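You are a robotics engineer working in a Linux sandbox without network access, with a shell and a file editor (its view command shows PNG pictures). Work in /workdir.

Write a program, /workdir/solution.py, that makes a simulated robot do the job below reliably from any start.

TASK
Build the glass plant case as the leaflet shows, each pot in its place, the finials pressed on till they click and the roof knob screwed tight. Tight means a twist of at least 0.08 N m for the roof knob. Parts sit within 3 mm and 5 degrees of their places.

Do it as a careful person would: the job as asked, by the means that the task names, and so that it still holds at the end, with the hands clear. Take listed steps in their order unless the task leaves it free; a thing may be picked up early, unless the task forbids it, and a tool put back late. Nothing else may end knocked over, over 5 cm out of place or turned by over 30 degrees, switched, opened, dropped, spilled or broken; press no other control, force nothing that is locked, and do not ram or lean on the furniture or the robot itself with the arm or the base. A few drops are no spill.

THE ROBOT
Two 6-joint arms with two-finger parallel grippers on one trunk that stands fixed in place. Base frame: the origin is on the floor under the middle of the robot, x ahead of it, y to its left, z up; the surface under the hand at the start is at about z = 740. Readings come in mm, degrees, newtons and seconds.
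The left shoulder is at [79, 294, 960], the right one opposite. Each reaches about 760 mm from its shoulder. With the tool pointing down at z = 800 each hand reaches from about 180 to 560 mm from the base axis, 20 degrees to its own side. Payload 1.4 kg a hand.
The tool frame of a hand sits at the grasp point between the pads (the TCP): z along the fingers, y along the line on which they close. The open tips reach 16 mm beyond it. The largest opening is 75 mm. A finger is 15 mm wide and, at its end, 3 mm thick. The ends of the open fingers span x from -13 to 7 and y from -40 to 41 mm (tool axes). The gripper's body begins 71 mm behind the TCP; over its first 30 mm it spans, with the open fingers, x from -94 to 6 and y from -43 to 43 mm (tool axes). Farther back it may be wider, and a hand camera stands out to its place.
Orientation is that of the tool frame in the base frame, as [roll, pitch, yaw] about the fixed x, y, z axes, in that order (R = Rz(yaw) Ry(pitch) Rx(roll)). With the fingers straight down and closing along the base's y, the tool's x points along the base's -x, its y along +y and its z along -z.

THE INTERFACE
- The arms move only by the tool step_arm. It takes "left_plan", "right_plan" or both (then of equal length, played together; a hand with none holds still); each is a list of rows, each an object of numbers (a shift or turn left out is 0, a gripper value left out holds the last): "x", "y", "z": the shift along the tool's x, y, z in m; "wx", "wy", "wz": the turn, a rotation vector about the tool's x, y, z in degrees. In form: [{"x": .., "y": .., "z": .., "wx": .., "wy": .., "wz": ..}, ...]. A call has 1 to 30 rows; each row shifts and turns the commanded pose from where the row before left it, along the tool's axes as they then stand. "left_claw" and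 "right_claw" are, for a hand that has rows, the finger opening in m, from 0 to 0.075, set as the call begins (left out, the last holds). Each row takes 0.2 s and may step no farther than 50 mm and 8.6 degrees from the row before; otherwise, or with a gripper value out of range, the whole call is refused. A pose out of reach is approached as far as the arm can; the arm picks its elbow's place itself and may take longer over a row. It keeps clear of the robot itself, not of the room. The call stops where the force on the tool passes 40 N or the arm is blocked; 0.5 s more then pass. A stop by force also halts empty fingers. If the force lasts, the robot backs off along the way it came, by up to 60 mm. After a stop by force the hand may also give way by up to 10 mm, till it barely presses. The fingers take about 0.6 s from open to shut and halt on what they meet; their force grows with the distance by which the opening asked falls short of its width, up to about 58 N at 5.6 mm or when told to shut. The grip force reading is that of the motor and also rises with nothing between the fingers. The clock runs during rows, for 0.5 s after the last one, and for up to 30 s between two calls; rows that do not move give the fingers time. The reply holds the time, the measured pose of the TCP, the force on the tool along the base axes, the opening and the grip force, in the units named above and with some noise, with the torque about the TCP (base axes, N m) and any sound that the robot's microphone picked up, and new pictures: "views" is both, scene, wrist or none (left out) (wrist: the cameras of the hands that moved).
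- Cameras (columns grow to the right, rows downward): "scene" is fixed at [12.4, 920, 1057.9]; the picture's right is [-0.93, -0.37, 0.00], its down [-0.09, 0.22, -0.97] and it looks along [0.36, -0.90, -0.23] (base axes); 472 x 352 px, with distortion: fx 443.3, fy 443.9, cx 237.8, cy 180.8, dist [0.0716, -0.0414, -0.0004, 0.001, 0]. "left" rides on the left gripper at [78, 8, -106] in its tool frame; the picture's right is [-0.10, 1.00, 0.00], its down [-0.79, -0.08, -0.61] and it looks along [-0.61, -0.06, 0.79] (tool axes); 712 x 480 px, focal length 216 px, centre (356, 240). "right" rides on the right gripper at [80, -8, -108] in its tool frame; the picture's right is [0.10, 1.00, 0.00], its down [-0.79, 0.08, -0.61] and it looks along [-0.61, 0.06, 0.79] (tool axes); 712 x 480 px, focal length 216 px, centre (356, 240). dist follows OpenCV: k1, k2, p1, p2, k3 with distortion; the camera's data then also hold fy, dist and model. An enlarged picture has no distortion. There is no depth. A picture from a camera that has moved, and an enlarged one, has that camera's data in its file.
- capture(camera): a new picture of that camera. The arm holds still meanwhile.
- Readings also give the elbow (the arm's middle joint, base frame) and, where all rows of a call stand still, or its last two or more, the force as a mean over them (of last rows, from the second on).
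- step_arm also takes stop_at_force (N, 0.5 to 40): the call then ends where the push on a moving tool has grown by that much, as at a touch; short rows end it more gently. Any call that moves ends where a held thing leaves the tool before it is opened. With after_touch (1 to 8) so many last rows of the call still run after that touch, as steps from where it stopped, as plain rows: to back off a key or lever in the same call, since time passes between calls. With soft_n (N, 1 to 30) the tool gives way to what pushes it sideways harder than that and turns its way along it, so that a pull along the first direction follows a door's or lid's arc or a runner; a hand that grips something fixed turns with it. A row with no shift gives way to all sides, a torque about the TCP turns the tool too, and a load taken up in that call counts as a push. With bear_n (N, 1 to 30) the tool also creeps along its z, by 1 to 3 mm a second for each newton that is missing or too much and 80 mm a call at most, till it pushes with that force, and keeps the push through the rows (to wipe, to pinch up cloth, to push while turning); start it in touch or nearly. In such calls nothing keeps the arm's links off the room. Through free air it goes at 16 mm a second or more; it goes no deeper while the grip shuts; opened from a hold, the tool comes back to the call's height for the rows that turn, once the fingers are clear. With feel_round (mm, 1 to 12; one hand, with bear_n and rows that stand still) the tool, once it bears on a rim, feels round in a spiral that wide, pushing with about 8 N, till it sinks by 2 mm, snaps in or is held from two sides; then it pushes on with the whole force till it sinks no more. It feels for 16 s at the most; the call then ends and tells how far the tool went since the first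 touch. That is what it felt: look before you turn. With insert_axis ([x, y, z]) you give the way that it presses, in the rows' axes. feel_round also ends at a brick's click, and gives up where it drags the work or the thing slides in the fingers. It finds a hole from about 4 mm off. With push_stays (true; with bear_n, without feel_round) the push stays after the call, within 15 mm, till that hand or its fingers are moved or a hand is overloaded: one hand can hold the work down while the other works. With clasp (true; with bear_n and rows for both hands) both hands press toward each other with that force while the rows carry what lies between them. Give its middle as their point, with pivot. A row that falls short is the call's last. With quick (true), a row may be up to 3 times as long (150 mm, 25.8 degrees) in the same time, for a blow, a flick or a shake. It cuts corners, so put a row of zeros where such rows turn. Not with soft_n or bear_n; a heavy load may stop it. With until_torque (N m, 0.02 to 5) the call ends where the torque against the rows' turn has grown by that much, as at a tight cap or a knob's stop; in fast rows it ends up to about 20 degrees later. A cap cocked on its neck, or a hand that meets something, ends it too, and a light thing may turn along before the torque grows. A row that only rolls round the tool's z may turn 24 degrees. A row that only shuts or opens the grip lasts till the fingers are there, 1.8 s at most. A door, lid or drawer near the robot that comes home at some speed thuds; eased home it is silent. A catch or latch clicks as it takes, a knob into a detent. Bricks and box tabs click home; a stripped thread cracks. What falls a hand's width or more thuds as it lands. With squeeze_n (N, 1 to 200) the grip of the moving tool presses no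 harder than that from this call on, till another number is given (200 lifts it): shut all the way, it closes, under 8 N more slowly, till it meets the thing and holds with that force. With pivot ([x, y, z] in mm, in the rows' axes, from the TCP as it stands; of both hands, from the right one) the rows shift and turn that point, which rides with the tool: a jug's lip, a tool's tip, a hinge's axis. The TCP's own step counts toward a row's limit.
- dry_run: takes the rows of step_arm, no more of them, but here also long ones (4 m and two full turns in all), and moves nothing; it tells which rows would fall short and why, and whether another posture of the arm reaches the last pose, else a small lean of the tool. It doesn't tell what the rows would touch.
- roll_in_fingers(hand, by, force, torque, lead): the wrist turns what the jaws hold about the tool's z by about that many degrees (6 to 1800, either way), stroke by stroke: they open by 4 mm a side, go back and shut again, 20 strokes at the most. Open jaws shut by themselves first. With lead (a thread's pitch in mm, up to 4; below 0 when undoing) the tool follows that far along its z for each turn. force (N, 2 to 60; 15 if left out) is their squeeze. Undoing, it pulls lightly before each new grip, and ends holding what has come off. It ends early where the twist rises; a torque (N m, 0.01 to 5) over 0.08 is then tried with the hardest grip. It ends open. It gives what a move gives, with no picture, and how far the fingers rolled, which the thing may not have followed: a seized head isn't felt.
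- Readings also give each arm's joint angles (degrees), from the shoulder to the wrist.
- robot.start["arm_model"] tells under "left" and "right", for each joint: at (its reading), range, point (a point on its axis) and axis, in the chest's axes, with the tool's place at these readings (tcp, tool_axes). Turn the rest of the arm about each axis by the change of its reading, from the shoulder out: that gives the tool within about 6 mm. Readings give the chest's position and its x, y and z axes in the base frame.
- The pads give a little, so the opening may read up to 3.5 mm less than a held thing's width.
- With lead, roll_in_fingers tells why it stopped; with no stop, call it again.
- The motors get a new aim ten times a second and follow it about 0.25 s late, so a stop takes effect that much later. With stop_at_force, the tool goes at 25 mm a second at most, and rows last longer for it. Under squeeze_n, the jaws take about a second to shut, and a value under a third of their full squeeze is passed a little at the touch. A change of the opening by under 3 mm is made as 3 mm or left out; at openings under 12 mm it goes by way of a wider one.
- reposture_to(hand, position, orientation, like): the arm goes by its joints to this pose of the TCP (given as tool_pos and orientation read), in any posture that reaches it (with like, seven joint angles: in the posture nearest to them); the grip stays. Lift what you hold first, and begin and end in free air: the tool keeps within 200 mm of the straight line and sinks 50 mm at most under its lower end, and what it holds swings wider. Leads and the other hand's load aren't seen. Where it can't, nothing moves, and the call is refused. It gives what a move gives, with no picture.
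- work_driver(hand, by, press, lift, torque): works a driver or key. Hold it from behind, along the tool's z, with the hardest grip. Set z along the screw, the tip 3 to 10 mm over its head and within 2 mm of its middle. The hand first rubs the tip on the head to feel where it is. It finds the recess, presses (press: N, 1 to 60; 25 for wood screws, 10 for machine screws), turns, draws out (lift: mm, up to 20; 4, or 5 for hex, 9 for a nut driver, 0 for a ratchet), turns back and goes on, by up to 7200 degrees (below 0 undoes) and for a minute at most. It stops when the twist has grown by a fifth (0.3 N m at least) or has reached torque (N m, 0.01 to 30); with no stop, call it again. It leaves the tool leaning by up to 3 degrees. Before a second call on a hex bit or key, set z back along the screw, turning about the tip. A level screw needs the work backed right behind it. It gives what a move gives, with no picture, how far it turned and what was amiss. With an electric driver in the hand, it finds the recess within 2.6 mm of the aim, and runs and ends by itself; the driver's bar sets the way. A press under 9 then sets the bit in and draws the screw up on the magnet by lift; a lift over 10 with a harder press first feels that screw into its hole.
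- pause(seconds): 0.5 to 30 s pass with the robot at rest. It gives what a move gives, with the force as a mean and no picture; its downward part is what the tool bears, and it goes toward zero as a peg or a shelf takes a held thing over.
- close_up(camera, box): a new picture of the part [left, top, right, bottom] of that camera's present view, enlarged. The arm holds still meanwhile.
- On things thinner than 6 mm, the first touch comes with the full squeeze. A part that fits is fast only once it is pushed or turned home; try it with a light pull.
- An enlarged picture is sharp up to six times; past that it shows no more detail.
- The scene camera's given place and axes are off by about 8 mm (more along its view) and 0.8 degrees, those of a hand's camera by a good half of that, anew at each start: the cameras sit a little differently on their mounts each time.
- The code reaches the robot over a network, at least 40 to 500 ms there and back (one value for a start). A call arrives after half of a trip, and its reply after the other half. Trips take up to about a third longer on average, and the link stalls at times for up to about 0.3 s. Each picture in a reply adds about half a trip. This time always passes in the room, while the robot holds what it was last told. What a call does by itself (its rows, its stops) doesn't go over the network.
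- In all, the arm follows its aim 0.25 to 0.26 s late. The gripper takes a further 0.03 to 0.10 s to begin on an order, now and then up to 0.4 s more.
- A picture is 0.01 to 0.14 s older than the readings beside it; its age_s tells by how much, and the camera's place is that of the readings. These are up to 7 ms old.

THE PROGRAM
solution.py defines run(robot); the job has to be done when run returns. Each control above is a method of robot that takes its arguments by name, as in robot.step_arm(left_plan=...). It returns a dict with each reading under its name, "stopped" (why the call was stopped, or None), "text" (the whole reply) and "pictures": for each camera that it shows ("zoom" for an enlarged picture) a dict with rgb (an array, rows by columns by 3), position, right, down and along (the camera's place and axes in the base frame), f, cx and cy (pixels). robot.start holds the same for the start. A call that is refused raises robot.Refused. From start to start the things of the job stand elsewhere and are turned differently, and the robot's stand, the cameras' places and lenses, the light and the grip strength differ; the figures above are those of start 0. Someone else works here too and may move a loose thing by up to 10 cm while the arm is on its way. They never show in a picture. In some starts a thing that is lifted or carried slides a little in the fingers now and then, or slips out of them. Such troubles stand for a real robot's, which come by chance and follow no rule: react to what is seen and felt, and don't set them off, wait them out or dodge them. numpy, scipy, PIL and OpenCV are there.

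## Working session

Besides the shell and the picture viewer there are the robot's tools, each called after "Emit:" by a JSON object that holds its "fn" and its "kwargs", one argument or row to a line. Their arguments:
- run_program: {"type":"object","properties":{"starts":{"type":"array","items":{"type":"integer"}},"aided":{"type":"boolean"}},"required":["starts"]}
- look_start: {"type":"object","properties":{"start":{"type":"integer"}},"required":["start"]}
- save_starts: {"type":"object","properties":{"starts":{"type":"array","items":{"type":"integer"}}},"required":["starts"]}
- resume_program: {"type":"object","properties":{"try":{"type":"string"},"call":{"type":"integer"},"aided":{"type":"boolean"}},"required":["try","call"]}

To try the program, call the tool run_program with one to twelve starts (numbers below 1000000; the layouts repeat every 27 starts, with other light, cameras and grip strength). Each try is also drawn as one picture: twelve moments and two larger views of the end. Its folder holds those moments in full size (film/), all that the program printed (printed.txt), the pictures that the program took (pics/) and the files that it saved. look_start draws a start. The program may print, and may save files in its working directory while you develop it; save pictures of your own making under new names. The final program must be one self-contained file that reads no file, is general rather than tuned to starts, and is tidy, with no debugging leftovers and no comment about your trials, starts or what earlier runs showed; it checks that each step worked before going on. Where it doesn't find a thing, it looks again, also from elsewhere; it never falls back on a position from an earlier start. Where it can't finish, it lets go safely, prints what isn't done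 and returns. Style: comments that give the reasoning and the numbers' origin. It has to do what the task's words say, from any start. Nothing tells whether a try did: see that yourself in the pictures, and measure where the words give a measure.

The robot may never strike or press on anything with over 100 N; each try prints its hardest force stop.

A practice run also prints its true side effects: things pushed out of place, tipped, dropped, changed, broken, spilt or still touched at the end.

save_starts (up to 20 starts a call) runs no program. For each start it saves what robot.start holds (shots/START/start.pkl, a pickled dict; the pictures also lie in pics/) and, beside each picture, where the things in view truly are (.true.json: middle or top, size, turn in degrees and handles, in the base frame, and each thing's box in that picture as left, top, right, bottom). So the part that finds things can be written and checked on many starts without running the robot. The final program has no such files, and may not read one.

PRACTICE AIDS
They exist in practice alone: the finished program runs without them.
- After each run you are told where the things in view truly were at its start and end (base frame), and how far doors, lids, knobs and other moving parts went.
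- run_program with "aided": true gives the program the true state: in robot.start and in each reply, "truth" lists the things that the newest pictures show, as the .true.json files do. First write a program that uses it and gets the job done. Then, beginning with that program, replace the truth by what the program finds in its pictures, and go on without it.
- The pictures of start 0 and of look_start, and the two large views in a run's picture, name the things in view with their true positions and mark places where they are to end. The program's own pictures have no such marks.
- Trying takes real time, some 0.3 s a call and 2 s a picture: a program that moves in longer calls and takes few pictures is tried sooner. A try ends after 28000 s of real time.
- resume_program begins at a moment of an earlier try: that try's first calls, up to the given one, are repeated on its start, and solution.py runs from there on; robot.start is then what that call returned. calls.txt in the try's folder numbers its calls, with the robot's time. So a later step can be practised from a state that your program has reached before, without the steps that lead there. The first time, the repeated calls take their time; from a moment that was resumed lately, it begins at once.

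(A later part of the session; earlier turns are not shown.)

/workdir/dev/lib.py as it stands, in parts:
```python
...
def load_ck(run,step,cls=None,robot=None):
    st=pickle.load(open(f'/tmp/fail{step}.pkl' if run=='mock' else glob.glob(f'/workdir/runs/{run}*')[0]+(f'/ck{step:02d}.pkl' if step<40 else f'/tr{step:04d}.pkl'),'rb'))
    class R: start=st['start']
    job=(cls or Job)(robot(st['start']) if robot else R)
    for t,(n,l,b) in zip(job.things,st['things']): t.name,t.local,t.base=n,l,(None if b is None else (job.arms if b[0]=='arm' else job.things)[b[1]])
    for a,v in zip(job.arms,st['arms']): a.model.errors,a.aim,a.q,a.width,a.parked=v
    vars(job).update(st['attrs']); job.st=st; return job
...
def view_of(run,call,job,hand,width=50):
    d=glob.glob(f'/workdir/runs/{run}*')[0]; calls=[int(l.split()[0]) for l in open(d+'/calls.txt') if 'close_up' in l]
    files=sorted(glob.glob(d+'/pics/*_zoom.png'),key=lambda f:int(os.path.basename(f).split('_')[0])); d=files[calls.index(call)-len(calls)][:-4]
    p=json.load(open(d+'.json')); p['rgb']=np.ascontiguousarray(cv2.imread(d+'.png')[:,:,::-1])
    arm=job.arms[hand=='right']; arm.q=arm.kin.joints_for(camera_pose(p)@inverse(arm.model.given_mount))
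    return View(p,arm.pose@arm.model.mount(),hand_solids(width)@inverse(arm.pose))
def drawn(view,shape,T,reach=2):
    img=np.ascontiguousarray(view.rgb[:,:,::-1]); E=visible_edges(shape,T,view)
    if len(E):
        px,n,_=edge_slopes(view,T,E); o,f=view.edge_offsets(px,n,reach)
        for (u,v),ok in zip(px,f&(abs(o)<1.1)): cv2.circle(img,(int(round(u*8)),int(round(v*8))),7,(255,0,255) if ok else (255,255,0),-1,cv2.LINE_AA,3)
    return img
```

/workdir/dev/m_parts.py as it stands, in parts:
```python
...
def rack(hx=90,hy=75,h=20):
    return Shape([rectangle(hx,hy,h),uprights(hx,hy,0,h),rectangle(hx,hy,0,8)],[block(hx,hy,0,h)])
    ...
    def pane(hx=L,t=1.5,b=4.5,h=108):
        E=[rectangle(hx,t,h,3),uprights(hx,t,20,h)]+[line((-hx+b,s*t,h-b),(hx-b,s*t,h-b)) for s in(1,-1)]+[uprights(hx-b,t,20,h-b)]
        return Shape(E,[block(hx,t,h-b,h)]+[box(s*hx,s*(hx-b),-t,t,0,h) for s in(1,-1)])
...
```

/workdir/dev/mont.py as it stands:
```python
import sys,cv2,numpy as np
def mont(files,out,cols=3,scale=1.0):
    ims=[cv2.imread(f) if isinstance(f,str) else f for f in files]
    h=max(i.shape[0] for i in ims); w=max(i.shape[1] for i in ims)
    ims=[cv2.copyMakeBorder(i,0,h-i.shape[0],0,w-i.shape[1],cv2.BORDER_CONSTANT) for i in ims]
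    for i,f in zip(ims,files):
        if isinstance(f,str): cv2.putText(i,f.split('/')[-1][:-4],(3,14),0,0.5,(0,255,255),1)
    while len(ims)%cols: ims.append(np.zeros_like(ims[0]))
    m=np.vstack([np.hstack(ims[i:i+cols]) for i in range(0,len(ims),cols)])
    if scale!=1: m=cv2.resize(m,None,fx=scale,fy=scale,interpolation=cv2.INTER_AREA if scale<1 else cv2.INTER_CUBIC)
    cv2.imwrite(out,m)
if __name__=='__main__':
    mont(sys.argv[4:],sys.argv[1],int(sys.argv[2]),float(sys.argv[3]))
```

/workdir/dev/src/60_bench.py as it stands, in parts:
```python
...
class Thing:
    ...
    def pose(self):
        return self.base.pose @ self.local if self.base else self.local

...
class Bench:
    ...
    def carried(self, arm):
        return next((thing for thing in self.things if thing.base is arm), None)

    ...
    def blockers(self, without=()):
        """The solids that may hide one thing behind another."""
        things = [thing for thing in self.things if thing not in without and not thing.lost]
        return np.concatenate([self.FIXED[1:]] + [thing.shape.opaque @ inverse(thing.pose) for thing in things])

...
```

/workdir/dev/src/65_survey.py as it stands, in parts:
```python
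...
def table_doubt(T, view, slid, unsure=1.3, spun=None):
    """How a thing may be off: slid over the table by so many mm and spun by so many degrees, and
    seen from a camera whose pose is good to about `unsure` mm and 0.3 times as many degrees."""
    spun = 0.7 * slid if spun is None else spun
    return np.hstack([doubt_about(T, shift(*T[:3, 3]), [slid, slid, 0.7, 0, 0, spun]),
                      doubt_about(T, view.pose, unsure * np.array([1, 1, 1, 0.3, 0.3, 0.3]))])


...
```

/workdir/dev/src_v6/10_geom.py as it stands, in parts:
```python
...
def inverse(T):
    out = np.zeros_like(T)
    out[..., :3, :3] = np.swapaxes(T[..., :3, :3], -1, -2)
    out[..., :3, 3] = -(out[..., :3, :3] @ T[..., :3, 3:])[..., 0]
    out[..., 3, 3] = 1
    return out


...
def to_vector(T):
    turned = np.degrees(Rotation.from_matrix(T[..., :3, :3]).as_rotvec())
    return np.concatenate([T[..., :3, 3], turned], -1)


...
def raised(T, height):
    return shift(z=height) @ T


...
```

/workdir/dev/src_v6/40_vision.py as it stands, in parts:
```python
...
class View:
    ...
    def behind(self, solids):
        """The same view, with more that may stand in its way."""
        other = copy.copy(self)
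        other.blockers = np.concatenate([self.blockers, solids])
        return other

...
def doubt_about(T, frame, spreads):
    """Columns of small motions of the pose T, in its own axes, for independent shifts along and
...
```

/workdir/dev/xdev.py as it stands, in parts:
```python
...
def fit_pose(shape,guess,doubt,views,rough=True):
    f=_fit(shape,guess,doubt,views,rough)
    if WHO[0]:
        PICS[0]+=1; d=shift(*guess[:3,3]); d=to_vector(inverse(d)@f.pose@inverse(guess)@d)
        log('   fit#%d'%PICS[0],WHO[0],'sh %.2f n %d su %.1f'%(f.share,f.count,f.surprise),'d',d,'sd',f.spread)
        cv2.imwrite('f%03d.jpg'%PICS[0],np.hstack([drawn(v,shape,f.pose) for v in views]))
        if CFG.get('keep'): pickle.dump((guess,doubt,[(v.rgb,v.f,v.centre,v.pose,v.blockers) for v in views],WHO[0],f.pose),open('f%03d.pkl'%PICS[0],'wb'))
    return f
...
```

View /workdir/start0/pics/000_scene.png

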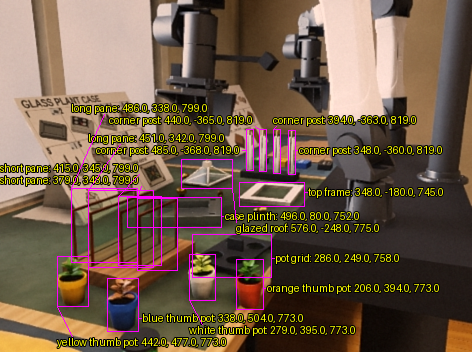

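Emit:
{"fn": "run_program", "kwargs": {
  "starts": [50,51,52,40,72,56]
}}

```text
start 50: the program ran to its end; ended at 1295 s after 726 calls; force stops 0; side effects: none; picture: runs/053_start50/film.png
truly, at the start (base frame, mm): case plinth middle [464.0, -33.0, 752.0], turned 110.0 degrees; pot grid middle [218.0, 67.0, 758.0], turned 108.0 degrees; orange thumb pot middle [260.0, 333.0, 773.0], turned -58.0 degrees; blue thumb pot middle [285.0, 413.0, 773.0], turned 4.0 degrees; yellow thumb pot middle [560.0, 302.0, 773.0], turned -37.0 degrees; white thumb pot middle [329.0, 142.0, 773.0], turned 27.0 degrees; corner post middle [401.0, -394.0, 819.0], turned -92.0 degrees; corner post middle [447.0, -396.0, 819.0], turned -92.0 degrees; corner post middle [493.0, -398.0, 819.0], turned -92.0 degrees; corner post middle [539.0, -399.0, 819.0], turned -92.0 degrees; short pane middle [392.0, 227.0, 799.0], turned -90.0 degrees; short pane middle [428.0, 227.0, 799.0], turned -90.0 degrees; long pane middle [464.0, 226.0, 799.0], turned -90.0 degrees; long pane middle [500.0, 226.0, 799.0], turned -90.0 degrees; top frame middle [283.0, -303.0, 745.0], turned -96.0 degrees; glazed roof middle [432.0, -275.0, 775.0], turned -90.0 degrees
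truly, at the end (base frame, mm): case plinth middle [387.0, -19.0, 752.0], turned 84.0 degrees; pot grid middle [387.0, -20.0, 764.0], turned 84.0 degrees; orange thumb pot middle [412.0, 14.0, 779.0], turned 32.0 degrees; blue thumb pot middle [405.0, -58.0, 779.0], turned -117.0 degrees; yellow thumb pot middle [369.0, 19.0, 779.0], turned -26.0 degrees; white thumb pot middle [360.0, -54.0, 779.0], turned -5.0 degrees; corner post middle [449.0, 55.0, 821.0], turned -6.0 degrees; corner post middle [340.0, 66.0, 821.0], turned -6.0 degrees; corner post middle [433.0, -105.0, 821.0], turned -96.0 degrees; corner post middle [324.0, -93.0, 821.0], turned -96.0 degrees; short pane middle [395.0, 60.0, 818.0], turned -6.0 degrees; short pane middle [379.0, -99.0, 818.0], turned -6.0 degrees; long pane middle [332.0, -13.0, 818.0], turned -96.0 degrees; long pane middle [441.0, -24.0, 818.0], turned -96.0 degrees; top frame middle [387.0, -19.0, 879.0], turned 84.0 degrees; glazed roof middle [387.0, -19.0, 912.0], turned -97.0 degrees
reached step 24 calls 726 real 1331 cpu 88

start 51: the program ran to its end; ended at 1373 s after 699 calls; force stops 0; side effects: none; picture: runs/053_start51/film.png
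truly, at the start (base frame, mm): case plinth middle [406.0, 56.0, 752.0], turned -59.0 degrees; pot grid middle [276.0, 268.0, 758.0], turned -5.0 degrees; orange thumb pot middle [311.0, 481.0, 773.0], turned -11.0 degrees; blue thumb pot middle [268.0, 378.0, 773.0], turned -60.0 degrees; yellow thumb pot middle [469.0, 498.0, 773.0], turned -80.0 degrees; white thumb pot middle [683.0, 224.0, 773.0], turned 126.0 degrees; corner post middle [363.0, -341.0, 819.0], turned -103.0 degrees; corner post middle [408.0, -351.0, 819.0], turned -103.0 degrees; corner post middle [453.0, -362.0, 819.0], turned -103.0 degrees; corner post middle [497.0, -372.0, 819.0], turned -103.0 degrees; short pane middle [403.0, 328.0, 799.0], turned -88.0 degrees; short pane middle [439.0, 329.0, 799.0], turned -88.0 degrees; long pane middle [475.0, 330.0, 799.0], turned -88.0 degrees; long pane middle [511.0, 331.0, 799.0], turned -88.0 degrees; top frame middle [350.0, -201.0, 745.0], turned -6.0 degrees; glazed roof middle [577.0, -198.0, 775.0], turned 129.0 degrees
truly, at the end (base frame, mm): case plinth middle [325.0, 43.0, 752.0], turned -85.0 degrees; pot grid middle [325.0, 43.0, 764.0], turned 95.0 degrees; orange thumb pot middle [345.0, 80.0, 779.0], turned 46.0 degrees; blue thumb pot middle [351.0, 9.0, 779.0], turned 171.0 degrees; yellow thumb pot middle [301.0, 76.0, 779.0], turned -87.0 degrees; white thumb pot middle [306.0, 5.0, 779.0], turned 59.0 degrees; corner post middle [373.0, 127.0, 821.0], turned 5.0 degrees; corner post middle [264.0, 118.0, 821.0], turned 5.0 degrees; corner post middle [387.0, -32.0, 821.0], turned -85.0 degrees; corner post middle [277.0, -42.0, 821.0], turned 5.0 degrees; short pane middle [319.0, 122.0, 818.0], turned -175.0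 degrees; short pane middle [333.0, -37.0, 818.0], turned -175.0 degrees; long pane middle [270.0, 39.0, 818.0], turned 95.0 degrees; long pane middle [380.0, 48.0, 818.0], turned 95.0 degrees; top frame middle [325.0, 43.0, 879.0], turned 94.0 degrees; glazed roof middle [325.0, 43.0, 912.0], turned 94.0 degrees
reached step 24 calls 699 real 1317 cpu 85

start 52: the program ran to its end; ended at 1155 s after 714 calls; force stops 0; side effects: none; picture: runs/053_start52/film.png
truly, at the start (base frame, mm): case plinth middle [387.0, 150.0, 752.0], turned -90.0 degrees; pot grid middle [300.0, 430.0, 758.0], turned -115.0 degrees; orange thumb pot middle [267.0, 109.0, 773.0], turned -118.0 degrees; blue thumb pot middle [349.0, 574.0, 773.0], turned -23.0 degrees; yellow thumb pot middle [465.0, 584.0, 773.0], turned -79.0 degrees; white thumb pot middle [553.0, 163.0, 773.0], turned -126.0 degrees; corner post middle [396.0, -203.0, 819.0], turned -91.0 degrees; corner post middle [442.0, -204.0, 819.0], turned -91.0 degrees; corner post middle [488.0, -204.0, 819.0], turned -91.0 degrees; corner post middle [534.0, -205.0, 819.0], turned -91.0 degrees; short pane middle [443.0, 391.0, 799.0], turned -89.0 degrees; short pane middle [479.0, 392.0, 799.0], turned -89.0 degrees; long pane middle [515.0, 392.0, 799.0], turned -89.0 degrees; long pane middle [551.0, 393.0, 799.0], turned -89.0 degrees; top frame middle [313.0, -75.0, 745.0], turned -1.0 degrees; glazed roof middle [514.0, -57.0, 775.0], turned 122.0 degrees
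truly, at the end (base frame, mm): case plinth middle [387.0, 150.0, 752.0], turned -90.0 degrees; pot grid middle [387.0, 149.0, 764.0], turned -90.0 degrees; orange thumb pot middle [409.0, 185.0, 779.0], turned -67.0 degrees; blue thumb pot middle [410.0, 114.0, 779.0], turned -121.0 degrees; yellow thumb pot middle [366.0, 184.0, 779.0], turned -165.0 degrees; white thumb pot middle [365.0, 114.0, 779.0], turned 14.0 degrees; corner post middle [442.0, 230.0, 821.0], turned 0.0 degrees; corner post middle [332.0, 230.0, 821.0], turned 0.0 degrees; corner post middle [442.0, 70.0, 821.0], turned -90.0 degrees; corner post middle [332.0, 70.0, 821.0], turned 0.0 degrees; short pane middle [388.0, 230.0, 818.0], turned 180.0 degrees; short pane middle [388.0, 70.0, 818.0], turned 179.0 degrees; long pane middle [332.0, 150.0, 818.0], turned 90.0 degrees; long pane middle [442.0, 150.0, 818.0], turned 90.0 degrees; top frame middle [387.0, 150.0, 879.0], turned -91.0 degrees; glazed roof middle [387.0, 150.0, 912.0], turned 89.0 degrees
reached step 24 calls 714 real 1134 cpu 75

start 40: the program ran to its end; ended at 1496 s after 744 calls; force stops 0; side effects: none; picture: runs/053_start40/film.png
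truly, at the start (base frame, mm): case plinth middle [456.0, 112.0, 752.0], turned -1.0 degrees; pot grid middle [372.0, 305.0, 758.0], turned -82.0 degrees; orange thumb pot middle [300.0, 425.0, 773.0], turned 100.0 degrees; blue thumb pot middle [496.0, 381.0, 773.0], turned -92.0 degrees; yellow thumb pot middle [311.0, 116.0, 773.0], turned -12.0 degrees; white thumb pot middle [577.0, 514.0, 773.0], turned 157.0 degrees; corner post middle [396.0, -286.0, 819.0], turned -84.0 degrees; corner post middle [442.0, -281.0, 819.0], turned -84.0 degrees; corner post middle [488.0, -276.0, 819.0], turned -84.0 degrees; corner post middle [533.0, -272.0, 819.0], turned -84.0 degrees; short pane middle [550.0, 294.0, 799.0], turned -91.0 degrees; short pane middle [586.0, 294.0, 799.0], turned -91.0 degrees; long pane middle [622.0, 294.0, 799.0], turned -91.0 degrees; long pane middle [658.0, 293.0, 799.0], turned -91.0 degrees; top frame middle [388.0, -132.0, 745.0], turned -90.0 degrees; glazed roof middle [538.0, -127.0, 775.0], turned 76.0 degrees
truly, at the end (base frame, mm): case plinth middle [392.0, 81.0, 752.0], turned -3.0 degrees; pot grid middle [392.0, 81.0, 764.0], turned 178.0 degrees; orange thumb pot middle [357.0, 105.0, 779.0], turned -33.0 degrees; blue thumb pot middle [430.0, 101.0, 779.0], turned -137.0 degrees; yellow thumb pot middle [355.0, 60.0, 779.0], turned -71.0 degrees; white thumb pot middle [427.0, 56.0, 779.0], turned 38.0 degrees; corner post middle [475.0, 132.0, 821.0], turned -3.0 degrees; corner post middle [470.0, 22.0, 821.0], turned -92.0 degrees; corner post middle [315.0, 140.0, 821.0], turned -2.0 degrees; corner post middle [310.0, 30.0, 821.0], turned -2.0 degrees; short pane middle [312.0, 85.0, 818.0], turned -93.0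 degrees; short pane middle [472.0, 77.0, 818.0], turned -93.0 degrees; long pane middle [395.0, 136.0, 818.0], turned 177.0 degrees; long pane middle [390.0, 26.0, 818.0], turned 177.0 degrees; top frame middle [392.0, 81.0, 879.0], turned -3.0 degrees; glazed roof middle [392.0, 81.0, 912.0], turned 176.0 degrees
reached step 24 calls 744 real 1339 cpu 81

start 72: the program ran to its end; ended at 1312 s after 701 calls; force stops 0; side effects: none; picture: runs/053_start72/film.png
truly, at the start (base frame, mm): case plinth middle [450.0, 93.0, 752.0], turned -1.0 degrees; pot grid middle [309.0, 262.0, 758.0], turned -172.0 degrees; orange thumb pot middle [295.0, 124.0, 773.0], turned 101.0 degrees; blue thumb pot middle [292.0, 365.0, 773.0], turned -22.0 degrees; yellow thumb pot middle [355.0, 475.0, 773.0], turned 75.0 degrees; white thumb pot middle [527.0, 491.0, 773.0], turned -156.0 degrees; corner post middle [322.0, -319.0, 819.0], turned -97.0 degrees; corner post middle [368.0, -325.0, 819.0], turned -97.0 degrees; corner post middle [414.0, -330.0, 819.0], turned -97.0 degrees; corner post middle [459.0, -336.0, 819.0], turned -97.0 degrees; short pane middle [433.0, 301.0, 799.0], turned -95.0 degrees; short pane middle [469.0, 298.0, 799.0], turned -95.0 degrees; long pane middle [505.0, 294.0, 799.0], turned -95.0 degrees; long pane middle [541.0, 291.0, 799.0], turned -95.0 degrees; top frame middle [324.0, -104.0, 745.0], turned -98.0 degrees; glazed roof middle [485.0, -154.0, 775.0], turned -79.0 degrees
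truly, at the end (base frame, mm): case plinth middle [381.0, 74.0, 752.0], turned -2.0 degrees; pot grid middle [382.0, 74.0, 764.0], turned 178.0 degrees; orange thumb pot middle [347.0, 98.0, 779.0], turned 102.0 degrees; blue thumb pot middle [419.0, 94.0, 779.0], turned 24.0 degrees; yellow thumb pot middle [345.0, 53.0, 779.0], turned 2.0 degrees; white thumb pot middle [417.0, 52.0, 779.0], turned -150.0 degrees; corner post middle [464.0, 125.0, 821.0], turned -2.0 degrees; corner post middle [459.0, 15.0, 821.0], turned -92.0 degrees; corner post middle [304.0, 132.0, 821.0], turned -2.0 degrees; corner post middle [299.0, 22.0, 821.0], turned -3.0 degrees; short pane middle [301.0, 77.0, 818.0], turned 87.0 degrees; short pane middle [461.0, 70.0, 818.0], turned 87.0 degrees; long pane middle [385.0, 128.0, 818.0], turned 177.0 degrees; long pane middle [380.0, 18.0, 818.0], turned 177.0 degrees; top frame middle [382.0, 74.0, 879.0], turned 177.0 degrees; glazed roof middle [382.0, 74.0, 912.0], turned -4.0 degrees
reached step 24 calls 701 real 1236 cpu 86

start 56: the program ran to its end; ended at 644 s after 403 calls; force stops 0; side effects: case pane3 is still touched; picture: runs/053_start56/film.png
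truly, at the start (base frame, mm): case plinth middle [437.0, 200.0, 752.0], turned -90.0 degrees; pot grid middle [346.0, 400.0, 758.0], turned -54.0 degrees; orange thumb pot middle [488.0, 594.0, 773.0], turned -161.0 degrees; blue thumb pot middle [360.0, 608.0, 773.0], turned -65.0 degrees; yellow thumb pot middle [306.0, 146.0, 773.0], turned -19.0 degrees; white thumb pot middle [347.0, 537.0, 773.0], turned 36.0 degrees; corner post middle [559.0, -174.0, 819.0], turned -97.0 degrees; corner post middle [605.0, -180.0, 819.0], turned -97.0 degrees; corner post middle [651.0, -186.0, 819.0], turned -97.0 degrees; corner post middle [696.0, -192.0, 819.0], turned -97.0 degrees; short pane middle [510.0, 401.0, 799.0], turned -75.0 degrees; short pane middle [544.0, 410.0, 799.0], turned -75.0 degrees; long pane middle [579.0, 419.0, 799.0], turned -75.0 degrees; long pane middle [614.0, 429.0, 799.0], turned -75.0 degrees; top frame middle [373.0, -6.0, 745.0], turned -179.0 degrees; glazed roof middle [561.0, -19.0, 775.0], turned -116.0 degrees
truly, at the end (base frame, mm): case plinth middle [437.0, 200.0, 752.0], turned -90.0 degrees; pot grid middle [437.0, 200.0, 764.0], turned -90.0 degrees; orange thumb pot middle [459.0, 237.0, 779.0], turned -158.0 degrees; blue thumb pot middle [458.0, 165.0, 779.0], turned -178.0 degrees; yellow thumb pot middle [416.0, 236.0, 779.0], turned 43.0 degrees; white thumb pot middle [414.0, 164.0, 779.0], turned 127.0 degrees; corner post middle [492.0, 280.0, 821.0], turned 0.0 degrees; corner post middle [382.0, 280.0, 821.0], turned 0.0 degrees; corner post middle [492.0, 120.0, 821.0], turned -90.0 degrees; corner post middle [382.0, 120.0, 821.0], turned 0.0 degrees; short pane middle [535.0, 590.0, 741.0], turned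 -8.0 degrees; short pane middle [555.0, 477.0, 741.0], turned -8.0 degrees; long pane middle [408.0, 396.0, 799.0], turned -118.0 degrees; long pane middle [324.0, 434.0, 891.0], turned 65.0 degrees; top frame middle [373.0, -6.0, 745.0], turned -179.0 degrees; glazed roof middle [561.0, -19.0, 775.0], turned -116.0 degrees
step 12 the panes call 403 Traceback (most recent call last):
  File "solution.py", line 2665, in run
    step()
    ~~~~^^
  File "solution.py", line 2485, in fit_pane
    self.carry(pane, self.hardest(pane.kind, self.grooves[pane.kind]))
    ~~~~~~~~~~^^^^^^^^^^^^^^^^^^^^^^^^^^^^^^^^^^^^^^^^^^^^^^^^^^^^^^^^
  File "solution.py", line 2375, in carry
    self.leg = self.plan(thing, seat, detour, failed, self.leg)
               ~~~~~~~~~^^^^^^^^^^^^^^^^^^^^^^^^^^^^^^^^^^^^^^^
  File "solution.py", line 2612, in g
    try: r=f(self,*a,**k)
           ~^^^^^^^^^^^^^
  File "solution.py", line 1831, in plan
    raise Trouble("no hand can carry the %s" % thing.name)
<run_path>.Trouble: no hand can carry the pane
```

```bash
cd /workdir/dev; grep -A200 "STEP 12" ../runs/053_start56/trace.txt | cut -c1-190 | head -60
```

```text
[287 423s] STEP 12 the panes
[290 426s]   look [560. 419. 752.]
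[290 426s]     judge pane rack 0.92 [559.92 418.54 739.23] [0.33 0.33 0.33]
[292 430s]    fit#64 pane sh 0.80 n 165 su 1.0 d [ 0.34 -0.08 -0.71  0.83 -1.62 -0.35] sd [1.4  0.22 0.68 0.09 0.3  0.08]
[304 446s]   look [447. 394. 752.]
[304 446s]     judge pane rack 0.74 [450.8  404.63 740.94] [0.33 0.33 0.33]
[304 447s]     judge pane rack 0.80 [450.77 404.66 741.11] [0.33 0.33 0.33]
[304 447s]     judge pane rack 0.59 [455.56 387.67 741.38] [0.33 0.33 0.33]
[304 447s]     judge pane rack 0.74 [450.75 404.66 741.16] [0.33 0.33 0.33]
[304 447s]     judge pane rack 0.47 [452.85 397.23 741.28] [0.33 0.33 0.33]
[304 447s]  leg pane left from [502. 423. 819.] lean 19 to [490. 207. 838.] lean 19 plinth
[306 449s]   look [451. 405. 752.]
[306 449s]     judge pane rack 0.79 [450.53 404.49 740.27] [0.33 0.33 0.33]
[308 450s]    fit#65 pane sh 0.85 n 204 su 2.1 d [ 0.12 -1.59 -1.07 -1.21  4.49 -0.16] sd [1.17 0.19 0.72 0.09 0.33 0.05]
[315 457s]    fit#66 pane(lifted) sh 0.83 n 143 su 2.1 d [ 1.18 -1.54 -0.64  0.13 -0.81  0.26] sd [0.72 0.13 1.06 0.12 0.43 0.16]
[316 460s]   ! step_arm None ['left hand out of reach, approached as far as the arm can: row 7 (row 7: joint 4 at its end (1 is at the shoulder); short by 10.0 mm and 1.0 degrees)']
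[317 460s]    fit#67 pane(held) sh 0.59 n 99 su 2.4 d [-0.13  2.9   0.18  2.05  0.57  0.32] sd [1.02 0.12 0.95 0.09 0.6  0.13]
[317 461s]    fit#68 pane(held) sh 0.74 n 125 su 2.0 d [ 0.09  5.14  1.33  7.16 -0.98  0.73] sd [1.02 0.12 1.14 0.12 0.61 0.16]
[317 461s]    fit#69 pane(held) sh 0.75 n 126 su 0.9 d [ 0.14  5.24  0.91  7.33 -1.03  0.74] sd [1.05 0.12 1.18 0.12 0.63 0.16]
[317 461s]    fit#70 plinth sh 0.15 n 73 su 2.2 d [-0.56 -5.36  3.99 -0.72  0.23 -0.15] sd [0.99 0.56 1.04 0.22 0.19 0.15]
[317 461s]    fit#71 plinth sh 0.17 n 63 su 1.9 d [ 6.2  -8.65  1.33 -1.05 -1.24 -2.86] sd [2.54 1.35 2.74 0.45 0.45 0.22]
[317 461s]    fit#72 plinth sh 0.18 n 68 su 1.1 d [ 6.72 -1.13  9.97 -0.26 -0.58 -2.38] sd [2.77 0.92 2.91 0.37 0.58 0.26]
[317 461s]   TROUBLE the plinth is not where it was expected
[318 464s]   ! step_arm None ['left hand out of reach, approached as far as the arm can: row 4 (row 4: joint 4 at its end (1 is at the shoulder); short by 10.0 mm and 2.0 degrees)']
[319 464s]   look [435. 203. 752.]
[321 470s]   look [435. 203. 750.]
[321 470s]     judge plinth 0.31 [435.56 205.68 741.94] [0.33 0.33 0.33]
[323 475s]   look [436. 206. 754.]
[323 475s]     judge plinth 0.36 [435.34 207.03 743.1 ] [0.33 0.33 0.33]
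[323 475s]     judge plinth 0.35 [435.76 206.75 742.26] [0.33 0.33 0.33]
[323 475s]  find plinth False [0. 0.]
[325 479s]   look [435. 203. 750.]
[325 480s]     judge plinth 0.40 [436.89 203.47 740.54] [0.33 0.33 0.33]
[325 480s]     judge plinth 0.38 [436.92 203.37 740.45] [0.33 0.33 0.33]
[327 484s]   look [437. 203. 753.]
[327 484s]     judge plinth 0.46 [437.15 205.55 738.52] [0.33 0.33 0.33]
[327 484s]     judge plinth 0.46 [437.15 205.56 738.58] [0.33 0.33 0.33]
[327 484s]  find plinth False [0. 0.]
[329 489s]   look [508. 280. 750.]
[329 490s]  find plinth False [0. 0.]
[331 494s]   look [508. 124. 750.]
[331 495s]     judge plinth 0.43 [436.63 204.57 740.39] [0.33 0.33 0.33]
[331 495s]     judge plinth 0.44 [436.63 204.58 740.39] [0.33 0.33 0.33]
[331 495s]     judge plinth 0.40 [437.86 126.85 741.53] [0.33 0.33 0.33]
[331 495s]     judge plinth 0.44 [437.71 131.95 741.34] [0.33 0.33 0.33]
[333 498s]   look [438. 132. 753.]
[333 498s]     judge plinth 0.52 [436.25 203.35 740.72] [0.33 0.33 0.33]
[333 498s]     judge plinth 0.51 [436.26 203.32 740.7 ] [0.33 0.33 0.33]
[333 499s]     judge plinth 0.30 [408.76 174.99 739.45] [0.33 0.33 0.33]
[333 499s]  find plinth True [436. 203.]
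[333 499s]  leg pane left from [450. 159. 962.] lean 8 to [501. 423. 819.] lean 19 pane rack
[334 503s]   ! step_arm None ['heard: thud']
[335 504s]    fit#73 pane(held) sh 0.64 n 108 su 1.6 d [ 1.2  -1.44  0.17 -1.4  -1.1   0.09] sd [0.94 0.11 0.93 0.1  0.57 0.14]
[335 504s]    fit#74 pane(held) sh 0.75 n 128 su 2.0 d [ 1.83 -4.23 -5.21 -4.35 -1.16  0.29] sd [0.97 0.12 1.54 0.12 0.62 0.16]
[335 504s]    fit#75 pane(held) sh 0.77 n 128 su 1.1 d [ 1.48 -2.49  2.16 -6.53 -1.2   0.18] sd [0.98 0.11 1.46 0.11 0.62 0.15]
[335 504s]    fit#76 pane rack sh 0.22 n 58 su 3.4 d [-7.1  -1.02 -0.79 -0.04  0.71 -0.27] sd [1.98 0.18 0.79 0.29 0.35 0.17]
[335 504s]    fit#77 pane rack sh 0.23 n 61 su 1.4 d [-7.48 -0.78 -2.13 -0.02  1.21 -0.12] sd [5.85 0.18 0.84 0.43 0.98 0.14]
[335 504s]    fit#78 pane rack sh 0.04 n 8 su 1.3 d [-5.98 -2.19 14.08 -1.62  1.96  0.81] sd [2.02 2.1  3.54 1.92 2.16 1.32]
[335 504s]   TROUBLE the pane rack is not where it was expected
[337 509s]   look [451. 404. 752.]
```

View /workdir/runs/053_start56/film.png

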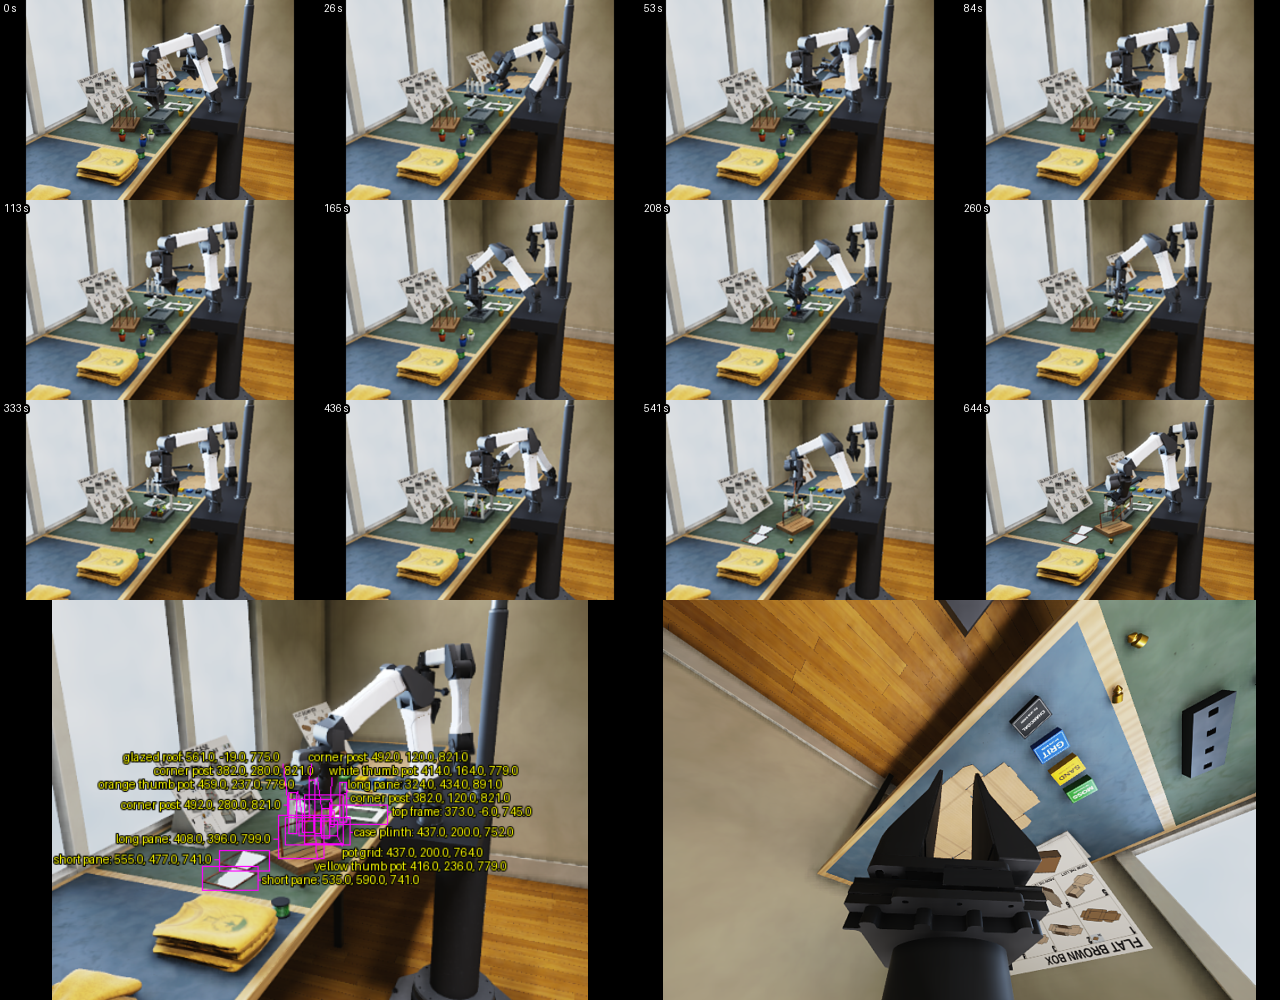

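```bash
cd /workdir/dev; sed -n 312,336p ../runs/053_start56/calls.txt | cut -c1-200; python3 calls.py 053_start56 3 0.7 315-335; cat calls.py | head -20
```

```text
312 489.8 s step_arm
313 490.8 s step_arm
314 492.4 s step_arm
315 492.5 s close_up
316 494.6 s step_arm
317 494.7 s close_up
318 496.8 s step_arm
319 496.9 s close_up
320 500.1 s step_arm
321 500.2 s close_up
322 502.8 s step_arm
323 502.9 s close_up
324 505.6 s step_arm
325 505.6 s close_up
326 508.4 s step_arm
327 508.4 s close_up
328 510.9 s step_arm
329 511.0 s close_up
330 513.9 s step_arm
331 514.0 s close_up
332 516.7 s step_arm
333 516.7 s close_up
334 521.2 s step_arm
335 521.2 s close_up
336 524.6 s step_arm
"""calls.py RUN cols scale call... : montage of the pictures of these calls (a-b = all in range)"""
import sys,glob,os,cv2,numpy as np
d=glob.glob(f'/workdir/runs/{sys.argv[1]}*')[0]; calls=[int(l.split()[0]) for l in open(d+'/calls.txt') if 'close_up' in l]
files=sorted(glob.glob(d+'/pics/*_zoom.png'),key=lambda f:int(os.path.basename(f).split('_')[0])); cols,sc=int(sys.argv[2]),float(sys.argv[3]); I=[]
for a in sys.argv[4:]:
    lo,hi=map(int,(a+'-'+a).split('-')[:2])
    for c in calls:
        if lo<=c<=hi:
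            im=cv2.resize(cv2.imread(files[calls.index(c)-len(calls)]),(int(712*sc),int(480*sc)),interpolation=cv2.INTER_AREA); cv2.putText(im,str(c),(3,14),0,.5,(0,255,255)); I.append(im)
I+=[I[0]*0]*(-len(I)%cols); cv2.imwrite('/tmp/m.png',np.vstack([np.hstack(I[i:i+cols]) for i in range(0,len(I),cols)]))
```

View /tmp/m.png

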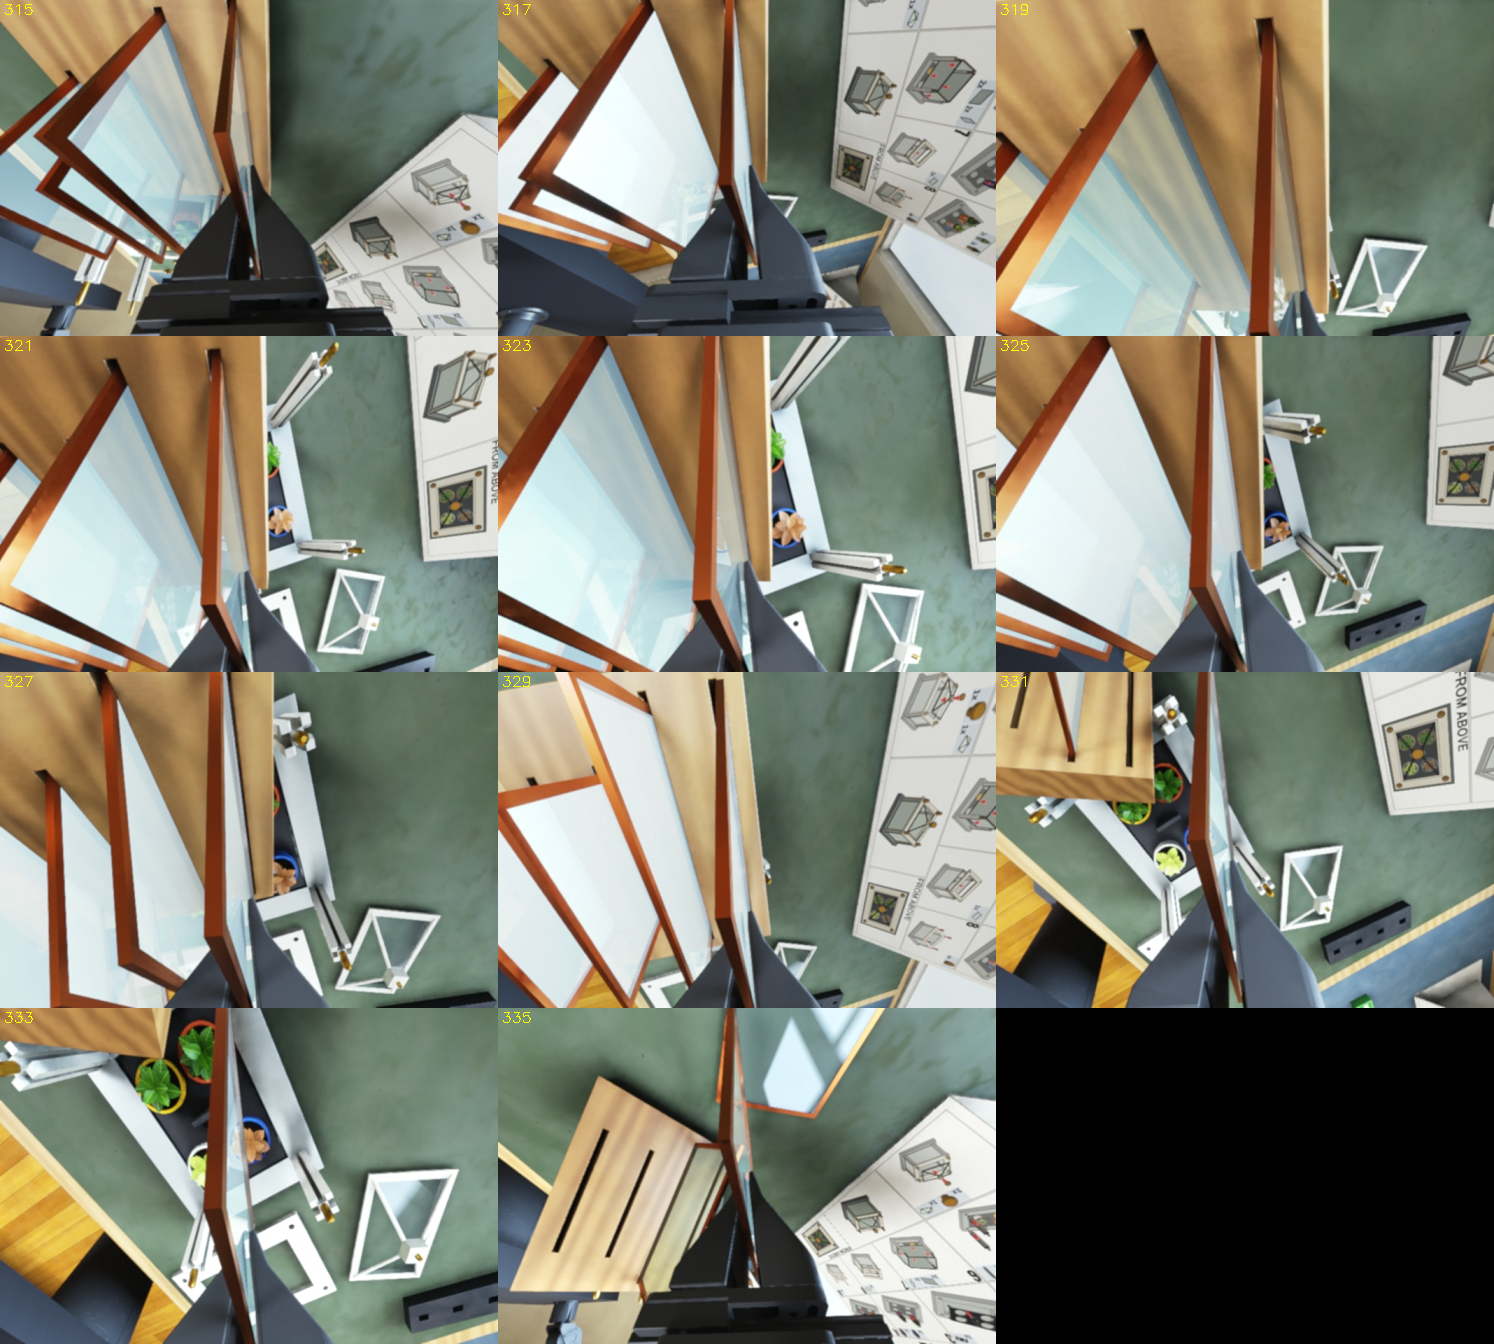

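```bash
cd /workdir/dev; for d in ../runs/04[6-9]* ../runs/05[23]*; do echo -n "$(basename $d): "; grep -B12 "pane(lifted)\|pane(held)" $d/trace.txt | grep -E "fit#[0-9]+ pane sh" | sed -E 's/.*d \[([^]]*)\] sd.*/\1/' | awk '{printf "%s/%s  ", $4,$5}'; echo; done
cat > t_hang.py <<'E'
from lib import *
job=load_ck('053_start56',317); arm=job.arms[0]; pane=job.carried(arm); rack=job.rack
v=view_of('053_start56',315,job,'left',3); print(pane.pose[:3,3],rack.pose[:3,3])
v=v.behind(job.blockers([rack])); I=[]
for up in (0,15,29):
    g=raised(rack.pose,up)
    for tilt in (0,3):
        doubt=np.hstack([table_doubt(g,v,1.5),doubt_about(g,pane.pose,[0,0,tilt,tilt,tilt/3,0])])
        f=fit_pose(rack.shape,g,doubt,[v]); print(up,tilt,'%.2f'%f.share,f.count,'%.1f'%f.surprise,to_vector(inverse(rack.pose)@f.pose))
    I.append(drawn(v,rack.shape,f.pose))
cv2.imwrite('/tmp/m.png',np.hstack(I))
E
./py t_hang.py
```

```text
046_start46: 0.51/-1.9  -0.05/-2.39  0.04/0.04  0.39/-2.25  0.06/-0.11  -0.29/-0.07  0.31/0.01  0.44/0.17  0.42/1.45  
047_start29: 
047_start49: 0.29/-4.23  -0.14/-0.51  -0.07/-3.11  -0.12/-0.15  0.47/-1.18  0.21/-0.06  -0.06/-1.53  0.16/1.81  
048_start29: 
049_start29: 0.77/-1.98  -1.1/3.81  -0.01/0.23  -1.05/3.87  0.08/-0.02  -0.93/4.6  1.63/-4.27  1.31/-4.3  1./-4.31  -0.26/1.86  
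052_start44: 0.69/-1.83  -0./0.06  0.77/-1.82  0.01/0.45  0.71/-1.89  0.62/-0.22  0.47/-1.79  
052_start47: -0.19/-1.9  -0.01/0.02  -0.21/-1.9  -0.12/-0.03  -0.18/-1.96  0.02/0.09  -0.22/-2.04  
053_start40: 0.51/-1.6  0.16/2.78  -0.09/-0.06  0.69/2.8  -0.09/-0.03  0.01/4.58  -0.05/0.01  -0.12/-1.83  0.01/1.48  
053_start50: -0.05/-2.02  0.07/0.19  -0.03/-1.85  -0.04/-0.13  -0.34/-1.99  0.36/-0.1  -0.05/-1.87  
053_start51: 0.33/-2.  0.03/0.09  0.46/-1.96  -0.07/0.15  0.47/-1.98  0.34/-0.03  0.47/-2.  
053_start52: 0.75/-2.26  0.01/0.12  0.69/-2.16  0./-0.04  0.77/-2.14  0.28/-0.06  0.59/-2.1  
053_start56: 0.83/-1.62  -1.21/4.49  
053_start72: 0.17/-1.72  0.08/-0.05  0.15/-1.78  -0.08/-0.05  -0.02/-1.9  -0./0.09  0.3/-1.55  
[511.95 425.14 767.69] [450.58 404.5  740.  ]
0 0 0.47 121 2.0 [-0.01  4.51 -0.15  0.29  0.04 -0.48]
0 3 0.59 133 3.8 [ 1.16  2.04  4.79 -6.69 -0.4  -0.52]
15 0 0.25 43 2.2 [ 2.25 -3.98 17.26 -0.4  -0.38 -0.56]
15 3 0.30 57 2.6 [-1.22 -3.86 22.92 -5.63  0.03 -0.57]
29 0 0.31 62 1.5 [ 0.02 -2.71 28.24 -0.26  0.02 -0.59]
29 3 0.34 78 2.3 [ 0.5  -2.4  36.31 -5.22  0.44 -0.64]
```

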